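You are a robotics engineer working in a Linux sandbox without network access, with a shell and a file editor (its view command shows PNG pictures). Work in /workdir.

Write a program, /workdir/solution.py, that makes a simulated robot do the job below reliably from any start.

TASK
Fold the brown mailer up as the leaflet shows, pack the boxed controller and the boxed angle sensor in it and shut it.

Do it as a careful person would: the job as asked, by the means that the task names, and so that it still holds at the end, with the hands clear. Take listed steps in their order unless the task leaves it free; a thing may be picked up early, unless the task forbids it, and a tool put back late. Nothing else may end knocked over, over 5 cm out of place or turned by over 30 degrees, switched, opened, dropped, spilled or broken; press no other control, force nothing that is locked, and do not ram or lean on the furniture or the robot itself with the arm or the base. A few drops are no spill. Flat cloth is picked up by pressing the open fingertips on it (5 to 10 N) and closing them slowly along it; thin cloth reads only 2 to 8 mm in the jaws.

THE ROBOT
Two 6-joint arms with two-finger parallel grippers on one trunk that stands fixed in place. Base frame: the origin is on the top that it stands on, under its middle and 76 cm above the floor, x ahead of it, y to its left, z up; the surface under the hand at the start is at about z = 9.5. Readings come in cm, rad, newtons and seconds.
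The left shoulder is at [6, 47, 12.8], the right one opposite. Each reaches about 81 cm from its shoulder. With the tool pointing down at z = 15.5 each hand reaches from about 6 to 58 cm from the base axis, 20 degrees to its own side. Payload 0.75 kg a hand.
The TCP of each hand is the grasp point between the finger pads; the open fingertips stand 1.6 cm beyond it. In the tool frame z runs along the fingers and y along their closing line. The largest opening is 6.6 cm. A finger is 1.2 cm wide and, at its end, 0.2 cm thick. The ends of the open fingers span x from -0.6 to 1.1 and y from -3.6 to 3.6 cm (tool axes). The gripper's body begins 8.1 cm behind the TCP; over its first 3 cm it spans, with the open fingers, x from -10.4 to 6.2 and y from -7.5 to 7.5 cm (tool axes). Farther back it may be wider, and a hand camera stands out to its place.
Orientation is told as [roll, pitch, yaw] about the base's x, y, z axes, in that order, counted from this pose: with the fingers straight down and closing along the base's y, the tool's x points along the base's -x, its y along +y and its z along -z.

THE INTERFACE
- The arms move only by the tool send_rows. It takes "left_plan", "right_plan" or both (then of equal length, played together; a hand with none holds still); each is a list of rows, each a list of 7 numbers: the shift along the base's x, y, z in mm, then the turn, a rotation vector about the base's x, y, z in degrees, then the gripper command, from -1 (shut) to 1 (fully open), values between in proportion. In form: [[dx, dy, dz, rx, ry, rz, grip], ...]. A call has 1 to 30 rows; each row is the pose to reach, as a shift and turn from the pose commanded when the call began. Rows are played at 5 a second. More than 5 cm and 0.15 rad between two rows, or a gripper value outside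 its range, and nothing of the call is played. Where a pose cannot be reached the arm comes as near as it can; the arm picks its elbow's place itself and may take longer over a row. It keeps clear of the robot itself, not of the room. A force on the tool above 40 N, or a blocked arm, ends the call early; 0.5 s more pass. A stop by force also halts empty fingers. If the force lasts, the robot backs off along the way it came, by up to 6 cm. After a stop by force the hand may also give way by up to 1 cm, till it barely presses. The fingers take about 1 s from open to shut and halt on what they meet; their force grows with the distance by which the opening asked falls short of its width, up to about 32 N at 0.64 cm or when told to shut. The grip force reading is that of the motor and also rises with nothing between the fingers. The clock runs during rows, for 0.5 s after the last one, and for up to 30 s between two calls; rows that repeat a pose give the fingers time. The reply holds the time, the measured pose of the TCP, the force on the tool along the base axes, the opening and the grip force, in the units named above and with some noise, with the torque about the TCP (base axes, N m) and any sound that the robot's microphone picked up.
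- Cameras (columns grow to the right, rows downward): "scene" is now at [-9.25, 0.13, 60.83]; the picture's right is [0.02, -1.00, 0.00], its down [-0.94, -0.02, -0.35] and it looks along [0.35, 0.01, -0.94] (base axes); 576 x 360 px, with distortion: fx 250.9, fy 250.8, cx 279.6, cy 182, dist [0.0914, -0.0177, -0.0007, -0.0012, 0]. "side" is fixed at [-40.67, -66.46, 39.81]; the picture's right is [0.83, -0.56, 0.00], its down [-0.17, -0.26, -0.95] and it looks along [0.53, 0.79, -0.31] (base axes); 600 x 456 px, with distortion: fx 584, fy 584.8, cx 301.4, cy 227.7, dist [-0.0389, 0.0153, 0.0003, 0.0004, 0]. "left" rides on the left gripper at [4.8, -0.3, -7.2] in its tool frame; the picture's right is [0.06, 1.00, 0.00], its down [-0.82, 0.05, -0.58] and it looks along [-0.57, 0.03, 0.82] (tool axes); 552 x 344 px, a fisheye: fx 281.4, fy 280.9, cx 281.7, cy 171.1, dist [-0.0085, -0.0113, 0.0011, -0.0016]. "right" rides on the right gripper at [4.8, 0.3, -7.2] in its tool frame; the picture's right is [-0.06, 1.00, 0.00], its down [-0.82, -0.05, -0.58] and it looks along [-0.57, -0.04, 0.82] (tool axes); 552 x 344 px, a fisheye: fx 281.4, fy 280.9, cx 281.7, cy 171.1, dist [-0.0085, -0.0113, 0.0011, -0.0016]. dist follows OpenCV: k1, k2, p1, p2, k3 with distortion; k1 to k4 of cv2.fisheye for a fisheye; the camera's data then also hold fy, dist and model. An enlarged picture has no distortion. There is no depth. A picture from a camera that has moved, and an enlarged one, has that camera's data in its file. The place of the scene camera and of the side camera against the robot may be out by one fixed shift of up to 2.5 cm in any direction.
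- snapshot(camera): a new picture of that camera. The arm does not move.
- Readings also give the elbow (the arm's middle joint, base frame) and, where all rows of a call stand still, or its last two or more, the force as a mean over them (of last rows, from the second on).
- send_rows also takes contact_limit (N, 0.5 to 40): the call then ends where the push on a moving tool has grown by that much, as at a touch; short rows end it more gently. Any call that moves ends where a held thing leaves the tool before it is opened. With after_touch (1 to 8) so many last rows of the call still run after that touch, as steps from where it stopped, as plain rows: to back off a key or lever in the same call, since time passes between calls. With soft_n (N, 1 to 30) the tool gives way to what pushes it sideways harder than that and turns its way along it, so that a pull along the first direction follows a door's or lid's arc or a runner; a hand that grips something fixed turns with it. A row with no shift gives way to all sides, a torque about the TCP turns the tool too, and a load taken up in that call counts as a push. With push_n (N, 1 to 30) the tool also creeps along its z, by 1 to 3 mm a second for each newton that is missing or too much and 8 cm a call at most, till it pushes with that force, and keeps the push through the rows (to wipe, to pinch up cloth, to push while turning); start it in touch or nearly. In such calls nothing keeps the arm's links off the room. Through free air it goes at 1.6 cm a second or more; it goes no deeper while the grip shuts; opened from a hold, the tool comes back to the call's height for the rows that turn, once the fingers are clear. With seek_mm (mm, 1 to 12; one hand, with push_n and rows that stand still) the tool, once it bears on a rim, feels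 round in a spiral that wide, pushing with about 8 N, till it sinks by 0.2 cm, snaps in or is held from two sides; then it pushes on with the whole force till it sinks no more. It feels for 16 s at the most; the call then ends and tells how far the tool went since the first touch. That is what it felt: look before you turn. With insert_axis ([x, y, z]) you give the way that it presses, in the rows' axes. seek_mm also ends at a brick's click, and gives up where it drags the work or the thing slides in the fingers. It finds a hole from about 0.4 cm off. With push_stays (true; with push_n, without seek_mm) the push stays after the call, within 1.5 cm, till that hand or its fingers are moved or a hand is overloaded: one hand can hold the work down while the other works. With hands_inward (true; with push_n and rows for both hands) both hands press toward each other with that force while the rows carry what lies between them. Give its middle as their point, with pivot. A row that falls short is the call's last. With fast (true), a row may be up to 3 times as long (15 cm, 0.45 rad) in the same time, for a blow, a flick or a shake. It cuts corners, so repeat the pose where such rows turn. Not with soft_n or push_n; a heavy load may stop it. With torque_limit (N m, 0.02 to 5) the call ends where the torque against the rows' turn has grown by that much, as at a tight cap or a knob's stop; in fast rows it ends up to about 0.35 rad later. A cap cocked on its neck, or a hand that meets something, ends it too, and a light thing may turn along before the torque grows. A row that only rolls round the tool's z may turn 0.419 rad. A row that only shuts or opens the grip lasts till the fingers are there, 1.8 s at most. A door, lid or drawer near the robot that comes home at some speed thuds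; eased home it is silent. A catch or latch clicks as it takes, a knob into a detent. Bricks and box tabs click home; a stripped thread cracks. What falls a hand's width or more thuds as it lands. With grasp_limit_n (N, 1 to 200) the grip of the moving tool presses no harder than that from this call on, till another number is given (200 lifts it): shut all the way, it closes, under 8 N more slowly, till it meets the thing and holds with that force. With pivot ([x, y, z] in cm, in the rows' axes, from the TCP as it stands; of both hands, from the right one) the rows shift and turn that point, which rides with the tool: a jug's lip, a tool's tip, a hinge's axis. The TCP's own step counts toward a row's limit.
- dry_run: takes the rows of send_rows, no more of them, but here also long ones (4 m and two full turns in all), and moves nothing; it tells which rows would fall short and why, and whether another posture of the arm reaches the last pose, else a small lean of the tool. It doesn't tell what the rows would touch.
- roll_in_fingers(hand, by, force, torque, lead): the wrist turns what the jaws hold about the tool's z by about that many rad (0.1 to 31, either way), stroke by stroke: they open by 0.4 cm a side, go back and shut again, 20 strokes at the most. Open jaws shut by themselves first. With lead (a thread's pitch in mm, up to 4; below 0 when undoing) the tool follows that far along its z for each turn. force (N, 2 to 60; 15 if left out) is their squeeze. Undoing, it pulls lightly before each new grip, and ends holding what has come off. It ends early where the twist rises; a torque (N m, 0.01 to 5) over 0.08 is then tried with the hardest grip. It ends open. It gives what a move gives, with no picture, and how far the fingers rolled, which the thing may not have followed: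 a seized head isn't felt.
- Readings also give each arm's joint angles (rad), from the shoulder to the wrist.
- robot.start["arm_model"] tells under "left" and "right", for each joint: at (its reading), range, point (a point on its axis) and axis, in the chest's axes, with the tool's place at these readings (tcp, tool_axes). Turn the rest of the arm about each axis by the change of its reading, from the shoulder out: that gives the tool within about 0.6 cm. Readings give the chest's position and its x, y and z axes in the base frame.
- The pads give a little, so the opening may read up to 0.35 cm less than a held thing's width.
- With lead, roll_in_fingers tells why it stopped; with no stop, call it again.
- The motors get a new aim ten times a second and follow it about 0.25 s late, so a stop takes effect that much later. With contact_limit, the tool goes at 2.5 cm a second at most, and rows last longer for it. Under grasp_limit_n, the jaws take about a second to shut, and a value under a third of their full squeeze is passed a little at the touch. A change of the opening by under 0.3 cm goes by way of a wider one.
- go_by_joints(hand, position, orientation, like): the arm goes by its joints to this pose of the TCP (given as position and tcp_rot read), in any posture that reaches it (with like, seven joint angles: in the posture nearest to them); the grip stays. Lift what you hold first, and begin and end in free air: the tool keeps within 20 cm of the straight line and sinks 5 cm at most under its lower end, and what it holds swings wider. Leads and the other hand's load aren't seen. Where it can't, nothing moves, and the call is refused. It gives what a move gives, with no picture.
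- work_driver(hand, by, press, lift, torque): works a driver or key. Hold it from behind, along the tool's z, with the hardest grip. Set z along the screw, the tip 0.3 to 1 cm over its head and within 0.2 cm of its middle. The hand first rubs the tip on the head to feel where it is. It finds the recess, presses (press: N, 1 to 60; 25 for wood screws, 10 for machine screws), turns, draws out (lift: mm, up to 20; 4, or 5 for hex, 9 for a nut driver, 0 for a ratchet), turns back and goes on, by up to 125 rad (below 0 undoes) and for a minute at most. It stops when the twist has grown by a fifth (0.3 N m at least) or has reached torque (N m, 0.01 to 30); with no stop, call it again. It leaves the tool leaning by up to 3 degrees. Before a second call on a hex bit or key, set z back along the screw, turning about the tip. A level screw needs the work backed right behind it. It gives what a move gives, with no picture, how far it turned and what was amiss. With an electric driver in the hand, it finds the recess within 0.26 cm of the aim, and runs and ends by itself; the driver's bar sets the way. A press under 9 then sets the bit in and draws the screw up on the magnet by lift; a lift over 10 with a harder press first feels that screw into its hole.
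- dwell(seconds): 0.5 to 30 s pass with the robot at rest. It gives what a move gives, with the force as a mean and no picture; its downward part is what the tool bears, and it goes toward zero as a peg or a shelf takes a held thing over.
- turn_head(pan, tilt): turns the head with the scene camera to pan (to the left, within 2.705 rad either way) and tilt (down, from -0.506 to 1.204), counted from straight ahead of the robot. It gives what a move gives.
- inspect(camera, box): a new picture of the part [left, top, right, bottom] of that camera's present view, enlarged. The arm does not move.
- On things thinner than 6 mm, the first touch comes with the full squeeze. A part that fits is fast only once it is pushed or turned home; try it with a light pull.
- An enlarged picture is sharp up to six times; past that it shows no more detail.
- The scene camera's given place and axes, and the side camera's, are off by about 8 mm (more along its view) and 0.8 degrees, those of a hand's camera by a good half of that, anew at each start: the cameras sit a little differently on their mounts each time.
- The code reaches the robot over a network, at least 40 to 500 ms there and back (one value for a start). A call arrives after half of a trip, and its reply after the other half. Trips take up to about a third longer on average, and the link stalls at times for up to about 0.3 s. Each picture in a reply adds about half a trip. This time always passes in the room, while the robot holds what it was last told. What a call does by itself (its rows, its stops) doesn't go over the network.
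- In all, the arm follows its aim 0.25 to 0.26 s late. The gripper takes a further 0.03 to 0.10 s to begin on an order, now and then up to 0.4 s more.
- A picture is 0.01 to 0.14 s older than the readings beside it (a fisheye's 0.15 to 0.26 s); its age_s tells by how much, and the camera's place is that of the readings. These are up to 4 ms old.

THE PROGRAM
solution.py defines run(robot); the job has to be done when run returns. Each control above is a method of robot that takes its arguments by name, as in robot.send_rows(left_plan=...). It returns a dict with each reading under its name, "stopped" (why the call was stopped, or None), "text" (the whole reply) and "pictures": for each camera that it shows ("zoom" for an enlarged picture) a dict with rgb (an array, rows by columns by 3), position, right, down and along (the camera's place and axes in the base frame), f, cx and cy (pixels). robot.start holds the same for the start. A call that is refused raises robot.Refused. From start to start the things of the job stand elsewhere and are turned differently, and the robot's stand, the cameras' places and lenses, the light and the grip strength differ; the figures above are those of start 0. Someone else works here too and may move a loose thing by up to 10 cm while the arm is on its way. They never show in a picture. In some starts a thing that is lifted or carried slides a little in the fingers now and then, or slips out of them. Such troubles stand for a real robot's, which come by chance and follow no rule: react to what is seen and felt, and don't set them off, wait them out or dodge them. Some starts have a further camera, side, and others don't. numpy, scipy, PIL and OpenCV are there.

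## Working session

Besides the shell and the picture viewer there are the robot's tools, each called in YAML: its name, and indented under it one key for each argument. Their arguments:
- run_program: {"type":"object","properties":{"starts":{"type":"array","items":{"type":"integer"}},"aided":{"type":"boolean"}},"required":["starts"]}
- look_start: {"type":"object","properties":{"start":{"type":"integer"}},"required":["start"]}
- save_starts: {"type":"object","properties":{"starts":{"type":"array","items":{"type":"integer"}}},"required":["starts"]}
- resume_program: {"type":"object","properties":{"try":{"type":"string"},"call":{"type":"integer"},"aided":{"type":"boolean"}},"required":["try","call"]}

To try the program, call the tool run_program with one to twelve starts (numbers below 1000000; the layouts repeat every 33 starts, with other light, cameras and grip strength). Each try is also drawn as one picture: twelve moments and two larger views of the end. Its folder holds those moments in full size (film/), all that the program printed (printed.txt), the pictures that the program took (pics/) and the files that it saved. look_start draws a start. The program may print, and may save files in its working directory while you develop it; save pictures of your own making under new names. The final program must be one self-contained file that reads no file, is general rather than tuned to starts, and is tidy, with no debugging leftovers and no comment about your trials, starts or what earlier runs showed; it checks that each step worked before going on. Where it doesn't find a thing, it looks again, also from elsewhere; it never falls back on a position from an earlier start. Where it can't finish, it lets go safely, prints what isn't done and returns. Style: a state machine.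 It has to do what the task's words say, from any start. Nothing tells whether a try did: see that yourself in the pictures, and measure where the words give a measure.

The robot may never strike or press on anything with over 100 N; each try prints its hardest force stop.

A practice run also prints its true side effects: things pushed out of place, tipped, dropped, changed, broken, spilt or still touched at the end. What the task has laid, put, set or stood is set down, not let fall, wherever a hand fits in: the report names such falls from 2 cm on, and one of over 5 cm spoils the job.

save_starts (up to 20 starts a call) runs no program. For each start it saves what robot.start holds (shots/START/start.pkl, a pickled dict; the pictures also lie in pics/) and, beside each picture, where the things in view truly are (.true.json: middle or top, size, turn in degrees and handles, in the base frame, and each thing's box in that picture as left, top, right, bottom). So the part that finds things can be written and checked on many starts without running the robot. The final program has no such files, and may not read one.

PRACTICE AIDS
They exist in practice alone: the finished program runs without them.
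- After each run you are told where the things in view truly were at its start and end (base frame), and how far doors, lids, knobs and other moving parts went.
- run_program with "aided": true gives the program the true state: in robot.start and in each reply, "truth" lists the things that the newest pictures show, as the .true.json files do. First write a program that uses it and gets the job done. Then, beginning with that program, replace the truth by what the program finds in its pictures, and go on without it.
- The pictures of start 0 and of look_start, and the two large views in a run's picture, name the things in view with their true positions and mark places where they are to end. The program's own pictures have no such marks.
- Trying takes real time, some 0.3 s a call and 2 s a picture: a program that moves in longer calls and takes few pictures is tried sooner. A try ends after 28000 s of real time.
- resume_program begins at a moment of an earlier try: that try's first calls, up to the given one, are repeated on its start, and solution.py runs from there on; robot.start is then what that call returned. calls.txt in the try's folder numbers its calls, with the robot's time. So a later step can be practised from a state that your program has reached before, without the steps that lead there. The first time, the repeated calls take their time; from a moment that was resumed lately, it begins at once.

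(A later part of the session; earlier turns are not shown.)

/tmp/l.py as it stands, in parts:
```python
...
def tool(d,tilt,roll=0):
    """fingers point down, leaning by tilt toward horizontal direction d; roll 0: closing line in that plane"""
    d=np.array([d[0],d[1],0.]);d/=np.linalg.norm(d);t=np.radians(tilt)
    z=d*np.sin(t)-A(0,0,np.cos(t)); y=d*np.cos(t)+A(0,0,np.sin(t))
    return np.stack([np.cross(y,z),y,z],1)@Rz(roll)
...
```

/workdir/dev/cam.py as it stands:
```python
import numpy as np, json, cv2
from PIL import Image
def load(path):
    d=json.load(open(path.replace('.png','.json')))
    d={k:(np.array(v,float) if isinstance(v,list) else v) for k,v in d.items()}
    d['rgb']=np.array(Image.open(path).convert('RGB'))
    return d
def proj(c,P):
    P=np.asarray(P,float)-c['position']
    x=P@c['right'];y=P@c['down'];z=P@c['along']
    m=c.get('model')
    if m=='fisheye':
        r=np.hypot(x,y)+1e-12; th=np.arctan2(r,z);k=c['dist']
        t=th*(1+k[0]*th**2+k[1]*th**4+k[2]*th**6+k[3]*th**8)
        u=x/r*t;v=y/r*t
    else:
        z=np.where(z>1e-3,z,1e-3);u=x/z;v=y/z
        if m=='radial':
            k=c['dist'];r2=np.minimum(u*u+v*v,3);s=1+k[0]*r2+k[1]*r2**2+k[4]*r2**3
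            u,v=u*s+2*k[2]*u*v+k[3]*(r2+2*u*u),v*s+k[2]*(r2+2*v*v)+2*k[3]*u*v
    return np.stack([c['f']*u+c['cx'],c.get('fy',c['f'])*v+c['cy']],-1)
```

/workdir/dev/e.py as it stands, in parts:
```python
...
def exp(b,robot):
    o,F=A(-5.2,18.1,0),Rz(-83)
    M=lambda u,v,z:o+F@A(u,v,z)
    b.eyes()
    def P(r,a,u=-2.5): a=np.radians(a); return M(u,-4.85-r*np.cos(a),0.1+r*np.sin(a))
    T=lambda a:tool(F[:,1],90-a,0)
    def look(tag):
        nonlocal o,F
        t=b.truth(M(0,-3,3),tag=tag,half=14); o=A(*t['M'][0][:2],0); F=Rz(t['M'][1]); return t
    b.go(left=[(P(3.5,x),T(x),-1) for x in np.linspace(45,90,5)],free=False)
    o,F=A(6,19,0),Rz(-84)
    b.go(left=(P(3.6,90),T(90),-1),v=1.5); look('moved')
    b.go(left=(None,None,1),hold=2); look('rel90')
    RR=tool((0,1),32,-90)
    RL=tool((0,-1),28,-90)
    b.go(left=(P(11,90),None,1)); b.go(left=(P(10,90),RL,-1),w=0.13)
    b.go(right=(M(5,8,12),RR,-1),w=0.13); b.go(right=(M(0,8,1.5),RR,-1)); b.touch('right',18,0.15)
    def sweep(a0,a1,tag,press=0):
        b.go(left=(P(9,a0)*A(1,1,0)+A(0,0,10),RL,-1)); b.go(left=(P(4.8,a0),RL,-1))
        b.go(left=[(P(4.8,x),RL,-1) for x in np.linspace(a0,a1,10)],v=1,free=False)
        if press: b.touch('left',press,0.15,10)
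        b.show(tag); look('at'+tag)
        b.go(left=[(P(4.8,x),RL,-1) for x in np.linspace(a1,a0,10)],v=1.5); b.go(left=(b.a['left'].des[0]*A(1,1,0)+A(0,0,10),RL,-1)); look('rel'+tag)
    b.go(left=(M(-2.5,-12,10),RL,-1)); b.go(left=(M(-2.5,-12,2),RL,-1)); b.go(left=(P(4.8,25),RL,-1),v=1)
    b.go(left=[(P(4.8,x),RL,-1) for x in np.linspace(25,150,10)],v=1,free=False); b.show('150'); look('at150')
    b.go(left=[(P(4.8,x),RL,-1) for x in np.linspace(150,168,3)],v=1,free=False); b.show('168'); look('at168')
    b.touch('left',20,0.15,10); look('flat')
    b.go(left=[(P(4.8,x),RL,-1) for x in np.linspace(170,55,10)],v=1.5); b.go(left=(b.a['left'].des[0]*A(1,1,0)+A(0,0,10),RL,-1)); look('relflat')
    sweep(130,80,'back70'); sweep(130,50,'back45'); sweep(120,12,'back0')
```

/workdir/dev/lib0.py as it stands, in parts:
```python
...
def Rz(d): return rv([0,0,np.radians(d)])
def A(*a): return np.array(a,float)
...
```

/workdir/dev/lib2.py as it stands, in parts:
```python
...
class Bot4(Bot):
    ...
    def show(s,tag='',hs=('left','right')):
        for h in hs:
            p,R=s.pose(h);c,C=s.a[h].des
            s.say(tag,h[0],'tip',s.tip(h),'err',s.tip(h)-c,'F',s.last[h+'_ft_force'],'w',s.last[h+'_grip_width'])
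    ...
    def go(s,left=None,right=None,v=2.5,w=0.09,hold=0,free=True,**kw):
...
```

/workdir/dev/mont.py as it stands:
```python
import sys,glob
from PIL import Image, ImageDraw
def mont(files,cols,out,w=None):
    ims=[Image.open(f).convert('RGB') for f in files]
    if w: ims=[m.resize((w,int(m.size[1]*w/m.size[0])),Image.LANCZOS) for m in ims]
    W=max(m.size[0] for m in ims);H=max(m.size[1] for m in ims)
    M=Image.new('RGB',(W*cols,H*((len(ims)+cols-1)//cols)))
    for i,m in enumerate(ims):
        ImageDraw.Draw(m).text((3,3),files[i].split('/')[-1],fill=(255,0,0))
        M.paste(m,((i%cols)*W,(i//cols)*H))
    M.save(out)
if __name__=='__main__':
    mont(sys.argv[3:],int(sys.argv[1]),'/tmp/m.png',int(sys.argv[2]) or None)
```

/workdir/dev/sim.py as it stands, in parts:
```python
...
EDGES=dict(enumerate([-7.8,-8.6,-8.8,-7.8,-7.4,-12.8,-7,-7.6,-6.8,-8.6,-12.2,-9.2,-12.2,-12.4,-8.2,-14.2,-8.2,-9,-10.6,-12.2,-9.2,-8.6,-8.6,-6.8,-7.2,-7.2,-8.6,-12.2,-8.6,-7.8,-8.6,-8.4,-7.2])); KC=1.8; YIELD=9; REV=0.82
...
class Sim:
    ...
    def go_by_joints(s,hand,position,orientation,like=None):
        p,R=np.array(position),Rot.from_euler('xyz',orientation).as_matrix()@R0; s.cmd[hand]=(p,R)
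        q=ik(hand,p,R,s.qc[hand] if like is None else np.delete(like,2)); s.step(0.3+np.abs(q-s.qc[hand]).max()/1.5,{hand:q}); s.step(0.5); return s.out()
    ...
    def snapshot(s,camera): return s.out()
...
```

resume_program:
  try: "026_start13"
  call: 34
  aided: true

```text
start 13: the program crashed; ended at 92 s after 41 calls; force stops 1, the hardest at 48 N; side effects: mailer front is still touched; mailer back is still touched; picture: runs/028_start13/film.png
truly, at the start (base frame, cm): brown mailer middle [3.3, 18.7, 0.1], turned -83.0 degrees; boxed controller middle [1.1, -24.3, 1.4], turned 152.0 degrees; brown mailer inside top [3.7, 18.7, 0.3], turned -83.0 degrees; boxed angle sensor middle [5.2, -16.6, 1.4], turned 152.0 degrees; black test lead middle [26.9, -39.3, 11.1]; white sensor cable middle [31.1, -44.7, 11.2]; black crocodile clip middle [31.7, -34.5, 12.6], turned -90.0 degrees; white motor wire middle [38.4, -41.7, 12.9]; black crocodile clip middle [34.6, -32.1, 13.3], turned -90.0 degrees; yellow motor wire middle [38.8, -42.4, 12.4]; wire-frame motor driver middle [37.6, -36.3, 11.4], turned -90.0 degrees; yellow pointer middle [33.7, -29.0, 14.1], turned to 97.0 degrees (shut 0.0, open 140.0); black sensor wire middle [41.6, -46.9, 15.7]; motor rig middle [40.3, -31.4, 20.3], turned -90.0 degrees; red supply lead middle [25.0, -30.0, 10.1]; tyre dial middle [34.0, -28.7, 11.9], turned -90.0 degrees
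truly, at the end (base frame, cm): brown mailer middle [9.2, 19.5, 0.1], turned -92.0 degrees; boxed controller middle [1.1, -24.3, 1.4], turned 152.0 degrees; brown mailer inside top [9.6, 19.4, 0.3], turned -92.0 degrees; boxed angle sensor middle [5.2, -16.6, 1.4], turned 152.0 degrees; brown mailer back wall middle [17.3, 19.2, 0.1], turned to -0.0 degrees (shut 90.0, open 0.0); brown mailer front wall middle [7.0, 19.5, 1.7], turned to 150.2 degrees (shut 90.0, open 0.0); brown mailer left front ear middle [6.8, 29.4, 2.4], turned to -25.2 degrees (shut 90.0, open 0.0); brown mailer lid middle [25.1, 18.9, 0.1], turned to 0.0 degrees (shut 90.0, open 0.0); brown mailer right back ear middle [16.7, 9.2, 0.2], turned to 1.3 degrees (shut 90.0, open 0.0); brown mailer left outer wall middle [9.6, 30.8, 0.1], turned to 0.2 degrees (shut 90.0, open 0.0); brown mailer left back ear middle [17.4, 29.2, 0.1], turned to 0.5 degrees (shut 90.0, open 0.0); brown mailer right lid wing middle [24.8, 9.4, 0.2], turned to 1.2 degrees (shut 90.0, open 0.0); brown mailer right front ear middle [6.2, 9.7, 2.4], turned to -25.2 degrees (shut 90.0, open 0.0); brown mailer right outer wall middle [8.9, 8.1, 0.1], turned to 0.1 degrees (shut 90.0, open 0.0); brown mailer left wall top middle [9.7, 34.2, 0.1], turned to -0.0 degrees (shut 90.0, open 0.0); brown mailer left lid wing middle [25.4, 28.5, 0.1], turned to 0.4 degrees (shut 90.0, open 0.0)
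truly, parts that move: yellow pointer turns from 0 (shut) to 140 (open) degrees: 97 at the start, 97 to 97 on the way, 97 at the end; brown mailer front wall turns from 90 (shut) to 0 (open) degrees: 37.7 at the start, 37.7 to 150.2 on the way, 150.2 at the end; brown mailer left front ear turns from 90 (shut) to 0 (open) degrees: 0 at the start, -25.2 to 0 on the way, -25.2 at the end; brown mailer left outer wall turns from 90 (shut) to 0 (open) degrees: -0.1 at the start, -0.1 to 0.5 on the way, 0.2 at the end; brown mailer right front ear turns from 90 (shut) to 0 (open) degrees: 0 at the start, -25.2 to 0 on the way, -25.2 at the end; red motor switch turns from -12 (shut) to 12 (open) degrees: 12 at the start, 12 to 12 on the way, 12 at the end; brown mailer left wall top turns from 90 (shut) to 0 (open) degrees: -0 at the start, -0 to -0 on the way, -0 at the end; brown mailer right outer wall turns from 90 (shut) to 0 (open) degrees: 1.4 at the start, -0 to 1.4 on the way, 0.1 at the end
Traceback (most recent call last):
  File "solution.py", line 249, in run
    try: exp(b,robot)
         ~~~^^^^^^^^^
  File "solution.py", line 276, in exp
    b.go(left=[(P(4.8,x),RL,-1) for x in np.linspace(150,168,3)],v=1,free=False); b.show('168'); look('at168')
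    ~~~~^^^^^^^^^^^^^^^^^^^^^^^^^^^^^^^^^^^^^^^^^^^^^^^^^^^^^^^^^^^^^^^^^^^^^^^^
  File "solution.py", line 197, in go
    s.keep(); raise RuntimeError('stopped')
              ^^^^^^^^^^^^^^^^^^^^^^^^^^^^^
RuntimeError: stopped
```

```bash
cd /workdir; cut -c1-190 runs/028*/log.txt
```

```text
50 moved TRUTH {'M': ([6.0, 18.3, 0.2], -90.0, 0), 'front wall': 89.3, 'left outer wall': 0.5, 'left back ear': 0.5, 'right outer wall': 0.5}
52 rel90 TRUTH {'M': ([8.8, 18.3, 0.1], -90.0, 0), 'front wall': 47.2, 'left back ear': 0.5}
82 touch r tip [16.69 19.13  0.94] err [-0.11  0.83  3.19] F [-1.8, -9.0, 18.6] w 0.0
90 150 l tip [ 7.52 20.37  3.18] err [-0.59 -0.43  0.68] F [-11.7, 2.9, 18.9] w 0.0
90 150 r tip [16.73 19.19  0.94] err [-0.07  0.89  3.19] F [-0.8, -7.6, 19.3] w 0.0
90 at150 TRUTH {'M': ([9.0, 19.1, 0.1], -90.0, 0), 'front wall': 145.3, 'left front ear': -9.0, 'right back ear': 1.3, 'left back ear': 0.5, 'right lid wing': 1.2, 'right front ear': -9.0}
92 STOP stopped in row 3 (left hand): the force on the tool passed its limit at 48 N (the readings are from after the stop); the commanded pose is now the measured one
```

```bash
cd /workdir; tail -3 runs/028_start13/calls.txt; python3 - <<'E'
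s=open('dev/e.py').read()
a=s.index("    b.go(left=[(P(3.5,x)"); e=s.index("    def sweep")
s=s[:a]+"    RL=b.a['left'].des[1]; look('stop'); b.show('stop'); robot.snapshot(camera='left'); robot.snapshot(camera='right')\n"+s[e:]
a=s.index("    b.go(left=(M(-2.5,-12,10)"); e=s.index("    b.go(left=[(P(4.8,x),RL,-1) for x in np.linspace(170")
s=s[:a]+s[e:]
s=s.replace("linspace(170,55,10)","linspace(140,45,10)").replace("026_start13","028_start13").replace("o,F=A(-5.2,18.1,0),Rz(-83)","o,F=A(9.2,19.5,0),Rz(-92)")
s=s.replace("sweep(130,80,'back70'); sweep(130,50,'back45'); sweep(120,12,'back0')","sweep(115,62,'back55'); sweep(110,40,'back35'); sweep(105,10,'back0')")
open('dev/e.py','w').write(s)
E
cat dev/lib0.py dev/kin.py dev/lib2.py dev/e.py > solution.py
```

```text
73 89.9 s send_rows
74 90.1 s inspect
75 91.6 s send_rows
```

resume_program:
  try: "028_start13"
  call: 75
  aided: true

```text
start 13: the program ran to its end; ended at 125 s after 28 calls; force stops 1, the hardest at 48 N; side effects: mailer back is still touched; picture: runs/029_start13/film.png
truly, at the start (base frame, cm): brown mailer middle [3.3, 18.7, 0.1], turned -83.0 degrees; boxed controller middle [1.1, -24.3, 1.4], turned 152.0 degrees; brown mailer inside top [3.7, 18.7, 0.3], turned -83.0 degrees; boxed angle sensor middle [5.2, -16.6, 1.4], turned 152.0 degrees; black test lead middle [26.9, -39.3, 11.1]; white sensor cable middle [31.1, -44.7, 11.2]; black crocodile clip middle [31.7, -34.5, 12.6], turned -90.0 degrees; white motor wire middle [38.4, -41.7, 12.9]; black crocodile clip middle [34.6, -32.1, 13.3], turned -90.0 degrees; yellow motor wire middle [38.8, -42.4, 12.4]; wire-frame motor driver middle [37.6, -36.3, 11.4], turned -90.0 degrees; yellow pointer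 middle [33.7, -29.0, 14.1], turned to 97.0 degrees (shut 0.0, open 140.0); black sensor wire middle [41.6, -46.9, 15.7]; motor rig middle [40.3, -31.4, 20.3], turned -90.0 degrees; red supply lead middle [25.0, -30.0, 10.1]; tyre dial middle [34.0, -28.7, 11.9], turned -90.0 degrees
truly, at the end (base frame, cm): brown mailer middle [9.0, 19.4, 0.1], turned -92.0 degrees; boxed controller middle [1.1, -24.3, 1.4], turned 152.0 degrees; brown mailer inside top [9.4, 19.4, 0.3], turned -92.0 degrees; boxed angle sensor middle [5.2, -16.6, 1.4], turned 152.0 degrees; brown mailer back wall middle [17.0, 19.2, 0.1], turned to 0.0 degrees (shut 90.0, open 0.0); brown mailer lid middle [24.9, 19.0, 0.1], turned to 0.2 degrees (shut 90.0, open 0.0); brown mailer right back ear middle [16.6, 9.2, 0.2], turned to 1.2 degrees (shut 90.0, open 0.0); brown mailer front wall middle [1.7, 19.6, 2.0], turned to 36.6 degrees (shut 90.0, open 0.0); brown mailer left back ear middle [17.1, 29.2, 0.2], turned to 0.5 degrees (shut 90.0, open 0.0); brown mailer right lid wing middle [24.6, 9.5, 0.2], turned to 1.1 degrees (shut 90.0, open 0.0); brown mailer left front ear middle [1.9, 29.7, 1.8], turned to -4.2 degrees (shut 90.0, open 0.0); brown mailer left lid wing middle [25.1, 28.5, 0.2], turned to 0.4 degrees (shut 90.0, open 0.0); brown mailer right outer wall middle [8.7, 8.1, 0.2], turned to 0.1 degrees (shut 90.0, open 0.0); brown mailer left outer wall middle [9.3, 30.8, 0.2], turned to 0.1 degrees (shut 90.0, open 0.0); brown mailer tuck flap middle [32.4, 18.8, 0.2], turned to 0.1 degrees (shut 90.0, open 0.0); brown mailer right wall top middle [8.6, 4.7, 0.2], turned to 0.2 degrees (shut 90.0, open 0.0)
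truly, parts that move: yellow pointer turns from 0 (shut) to 140 (open) degrees: 97 at the start, 97 to 97 on the way, 97 at the end; brown mailer front wall turns from 90 (shut) to 0 (open) degrees: 37.7 at the start, 8.5 to 150.2 on the way, 36.6 at the end; brown mailer left front ear turns from 90 (shut) to 0 (open) degrees: 0 at the start, -27.3 to 0 on the way, -4.2 at the end; brown mailer left outer wall turns from 90 (shut) to 0 (open) degrees: -0.1 at the start, -0.1 to 0.5 on the way, 0.1 at the end; brown mailer right front ear turns from 90 (shut) to 0 (open) degrees: 0 at the start, -27.3 to 0 on the way, -4.1 at the end; red motor switch turns from -12 (shut) to 12 (open) degrees: 12 at the start, 12 to 12 on the way, 12 at the end; brown mailer left wall top turns from 90 (shut) to 0 (open) degrees: -0 at the start, -0 to -0 on the way, -0 at the end; brown mailer right outer wall turns from 90 (shut) to 0 (open) degrees: 1.4 at the start, 0 to 1.4 on the way, 0.1 at the end
```

```bash
cd /workdir; grep TRUTH runs/029*/log.txt | cut -c1-190; python3 dev/mont.py 3 500 $(ls runs/029*/pics/*left.png | tail -1) $(ls runs/029*/pics/*right.png | tail -1) $(ls runs/029*/pics/*zoom.png | tail -8 | head -1)
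```

```text
91 stop TRUTH {'M': ([9.2, 19.5, 0.1], -92.0, 0), 'front wall': 150.1, 'left front ear': -26.5, 'right back ear': 1.3, 'left back ear': 0.5, 'right lid wing': 1.2, 'right front ear': -26.5}
96 relflat TRUTH {'M': ([9.2, 19.5, 0.1], -93.0, 0), 'right back ear': 1.3, 'front wall': 82.9, 'left back ear': 0.5, 'right lid wing': 1.2, 'left front ear': -10.1}
102 atback55 TRUTH {'M': ([9.2, 19.5, 0.1], -93.0, 0), 'front wall': 64.5, 'left front ear': -10.1, 'right back ear': 1.2, 'left back ear': 0.5, 'right lid wing': 1.2, 'right front ear': -10
106 relback55 TRUTH {'M': ([9.2, 19.5, 0.1], -93.0, 0), 'right back ear': 1.2, 'front wall': 65.0, 'left back ear': 0.5, 'right lid wing': 1.2, 'left front ear': -10.0}
111 atback35 TRUTH {'M': ([9.1, 19.5, 0.1], -92.0, 0), 'front wall': 43.9, 'left front ear': -4.8, 'right back ear': 1.2, 'left back ear': 0.5, 'right lid wing': 1.2, 'right front ear': -4.8
115 relback35 TRUTH {'M': ([9.1, 19.5, 0.1], -92.0, 0), 'right back ear': 1.2, 'front wall': 65.0, 'left back ear': 0.5, 'right lid wing': 1.1, 'left front ear': -6.7}
120 atback0 TRUTH {'M': ([9.0, 19.4, 0.1], -92.0, 0), 'front wall': 8.5, 'left front ear': -0.7, 'right back ear': 1.2, 'left back ear': 0.5, 'right lid wing': 1.1, 'right front ear': -0.7}
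124 relback0 TRUTH {'M': ([9.0, 19.4, 0.1], -92.0, 0), 'right back ear': 1.2, 'front wall': 36.6, 'left back ear': 0.5, 'right lid wing': 1.1, 'left front ear': -4.2}
```

View /tmp/m.png

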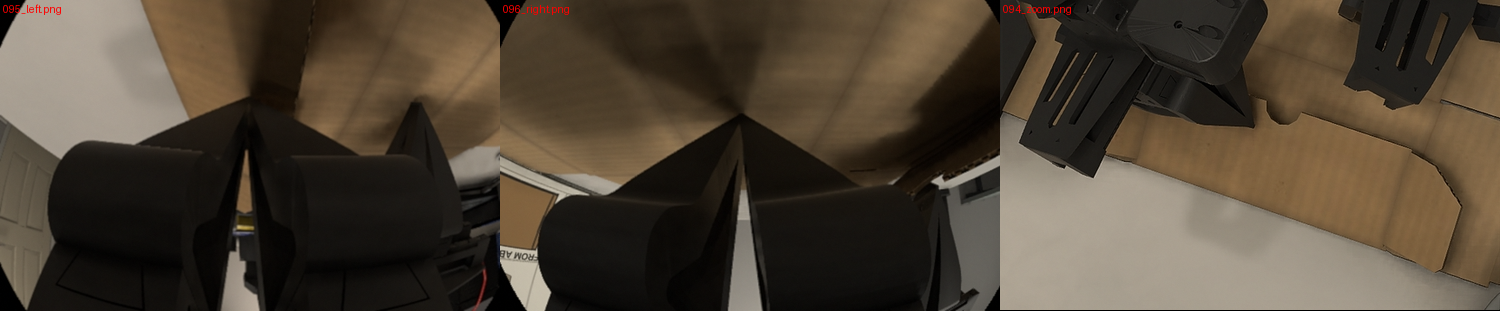

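```bash
cd /workdir
sed -n 20,100p dev/sim.py | cut -c1-260 | grep -n "stiffness\|qpos_spring"; python3 - <<'E'
import pickle
c=pickle.load(open('/workdir/runs/020_start18/cal.pkl','rb'))
print(type(c),len(c)); 
for x in (c if isinstance(c,(list,tuple)) else c.values()): print(type(x),len(x))
E
ls runs/020_start18 runs/020_start18/pics | head -40
```

```text
15:                x+='<body name="%s" pos="%s"><joint name="%s" axis="%s" stiffness="%g" damping="%g" frictionloss="%g" armature="2e-5" range="-0.6 %g"/>%s%s</body>'%(nm,S(np.r_[np.subtract(piv,o),0]/100),nm,S([*ax,0]),KC*L,0.03*L,KC*L*0.017,1.7 if 'top' in nm e
45:        for k,a in (angles or {}).items(): i=m.joint(k).qposadr[0]; d.qpos[i]=m.qpos_spring[i]=np.radians(a)
66:                r=np.maximum(m.qpos_spring[s.hq],np.where(q>y,0.55*(q-y),-9)); m.qpos_spring[s.hq]=np.minimum(r,q+y+REV*np.abs(r))
<class 'tuple'> 3
<class 'list'> 58
<class 'list'> 8
<class 'list'> 16
runs/020_start18:
cal.pkl
calls.txt
film
film.png
pics
printed.txt
solution.py

runs/020_start18/pics:
000_left.json
000_left.png
000_right.json
000_right.png
000_scene.json
000_scene.png
000_side.json
000_side.png
014_left.json
014_left.png
015_right.json
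015_right.png
025_left.json
025_left.png
026_right.json
026_right.png
036_left.json
036_left.png
037_right.json
037_right.png
047_left.json
047_left.png
048_right.json
048_right.png
```

```bash
cd /workdir; ls; ls dev runs
```

```text
dev
pics
runs
shots
solution.py
start0
dev:
L.py
cam.py
e.py
fake.py
geo.py
kin.py
lib0.py
lib1.py
lib2.py
mont.py
ortho.png
ortho.py
sim.py
top.py

runs:
003_start6
004_start1
005_start21
006_start21
007_start6
008_start18
009_start18
010_start18
011_start18
012_start18
013_start18
014_start18
015_start18
016_start18
017_start18
018_start18
019_start18
020_start1
020_start18
020_start21
020_start6
021_start18
021_start6
022_start18
022_start21
022_start6
023_start0
024_start25
024_start6
025_start13
025_start16
025_start31
026_start1
026_start13
027_start13
028_start13
029_start13
```

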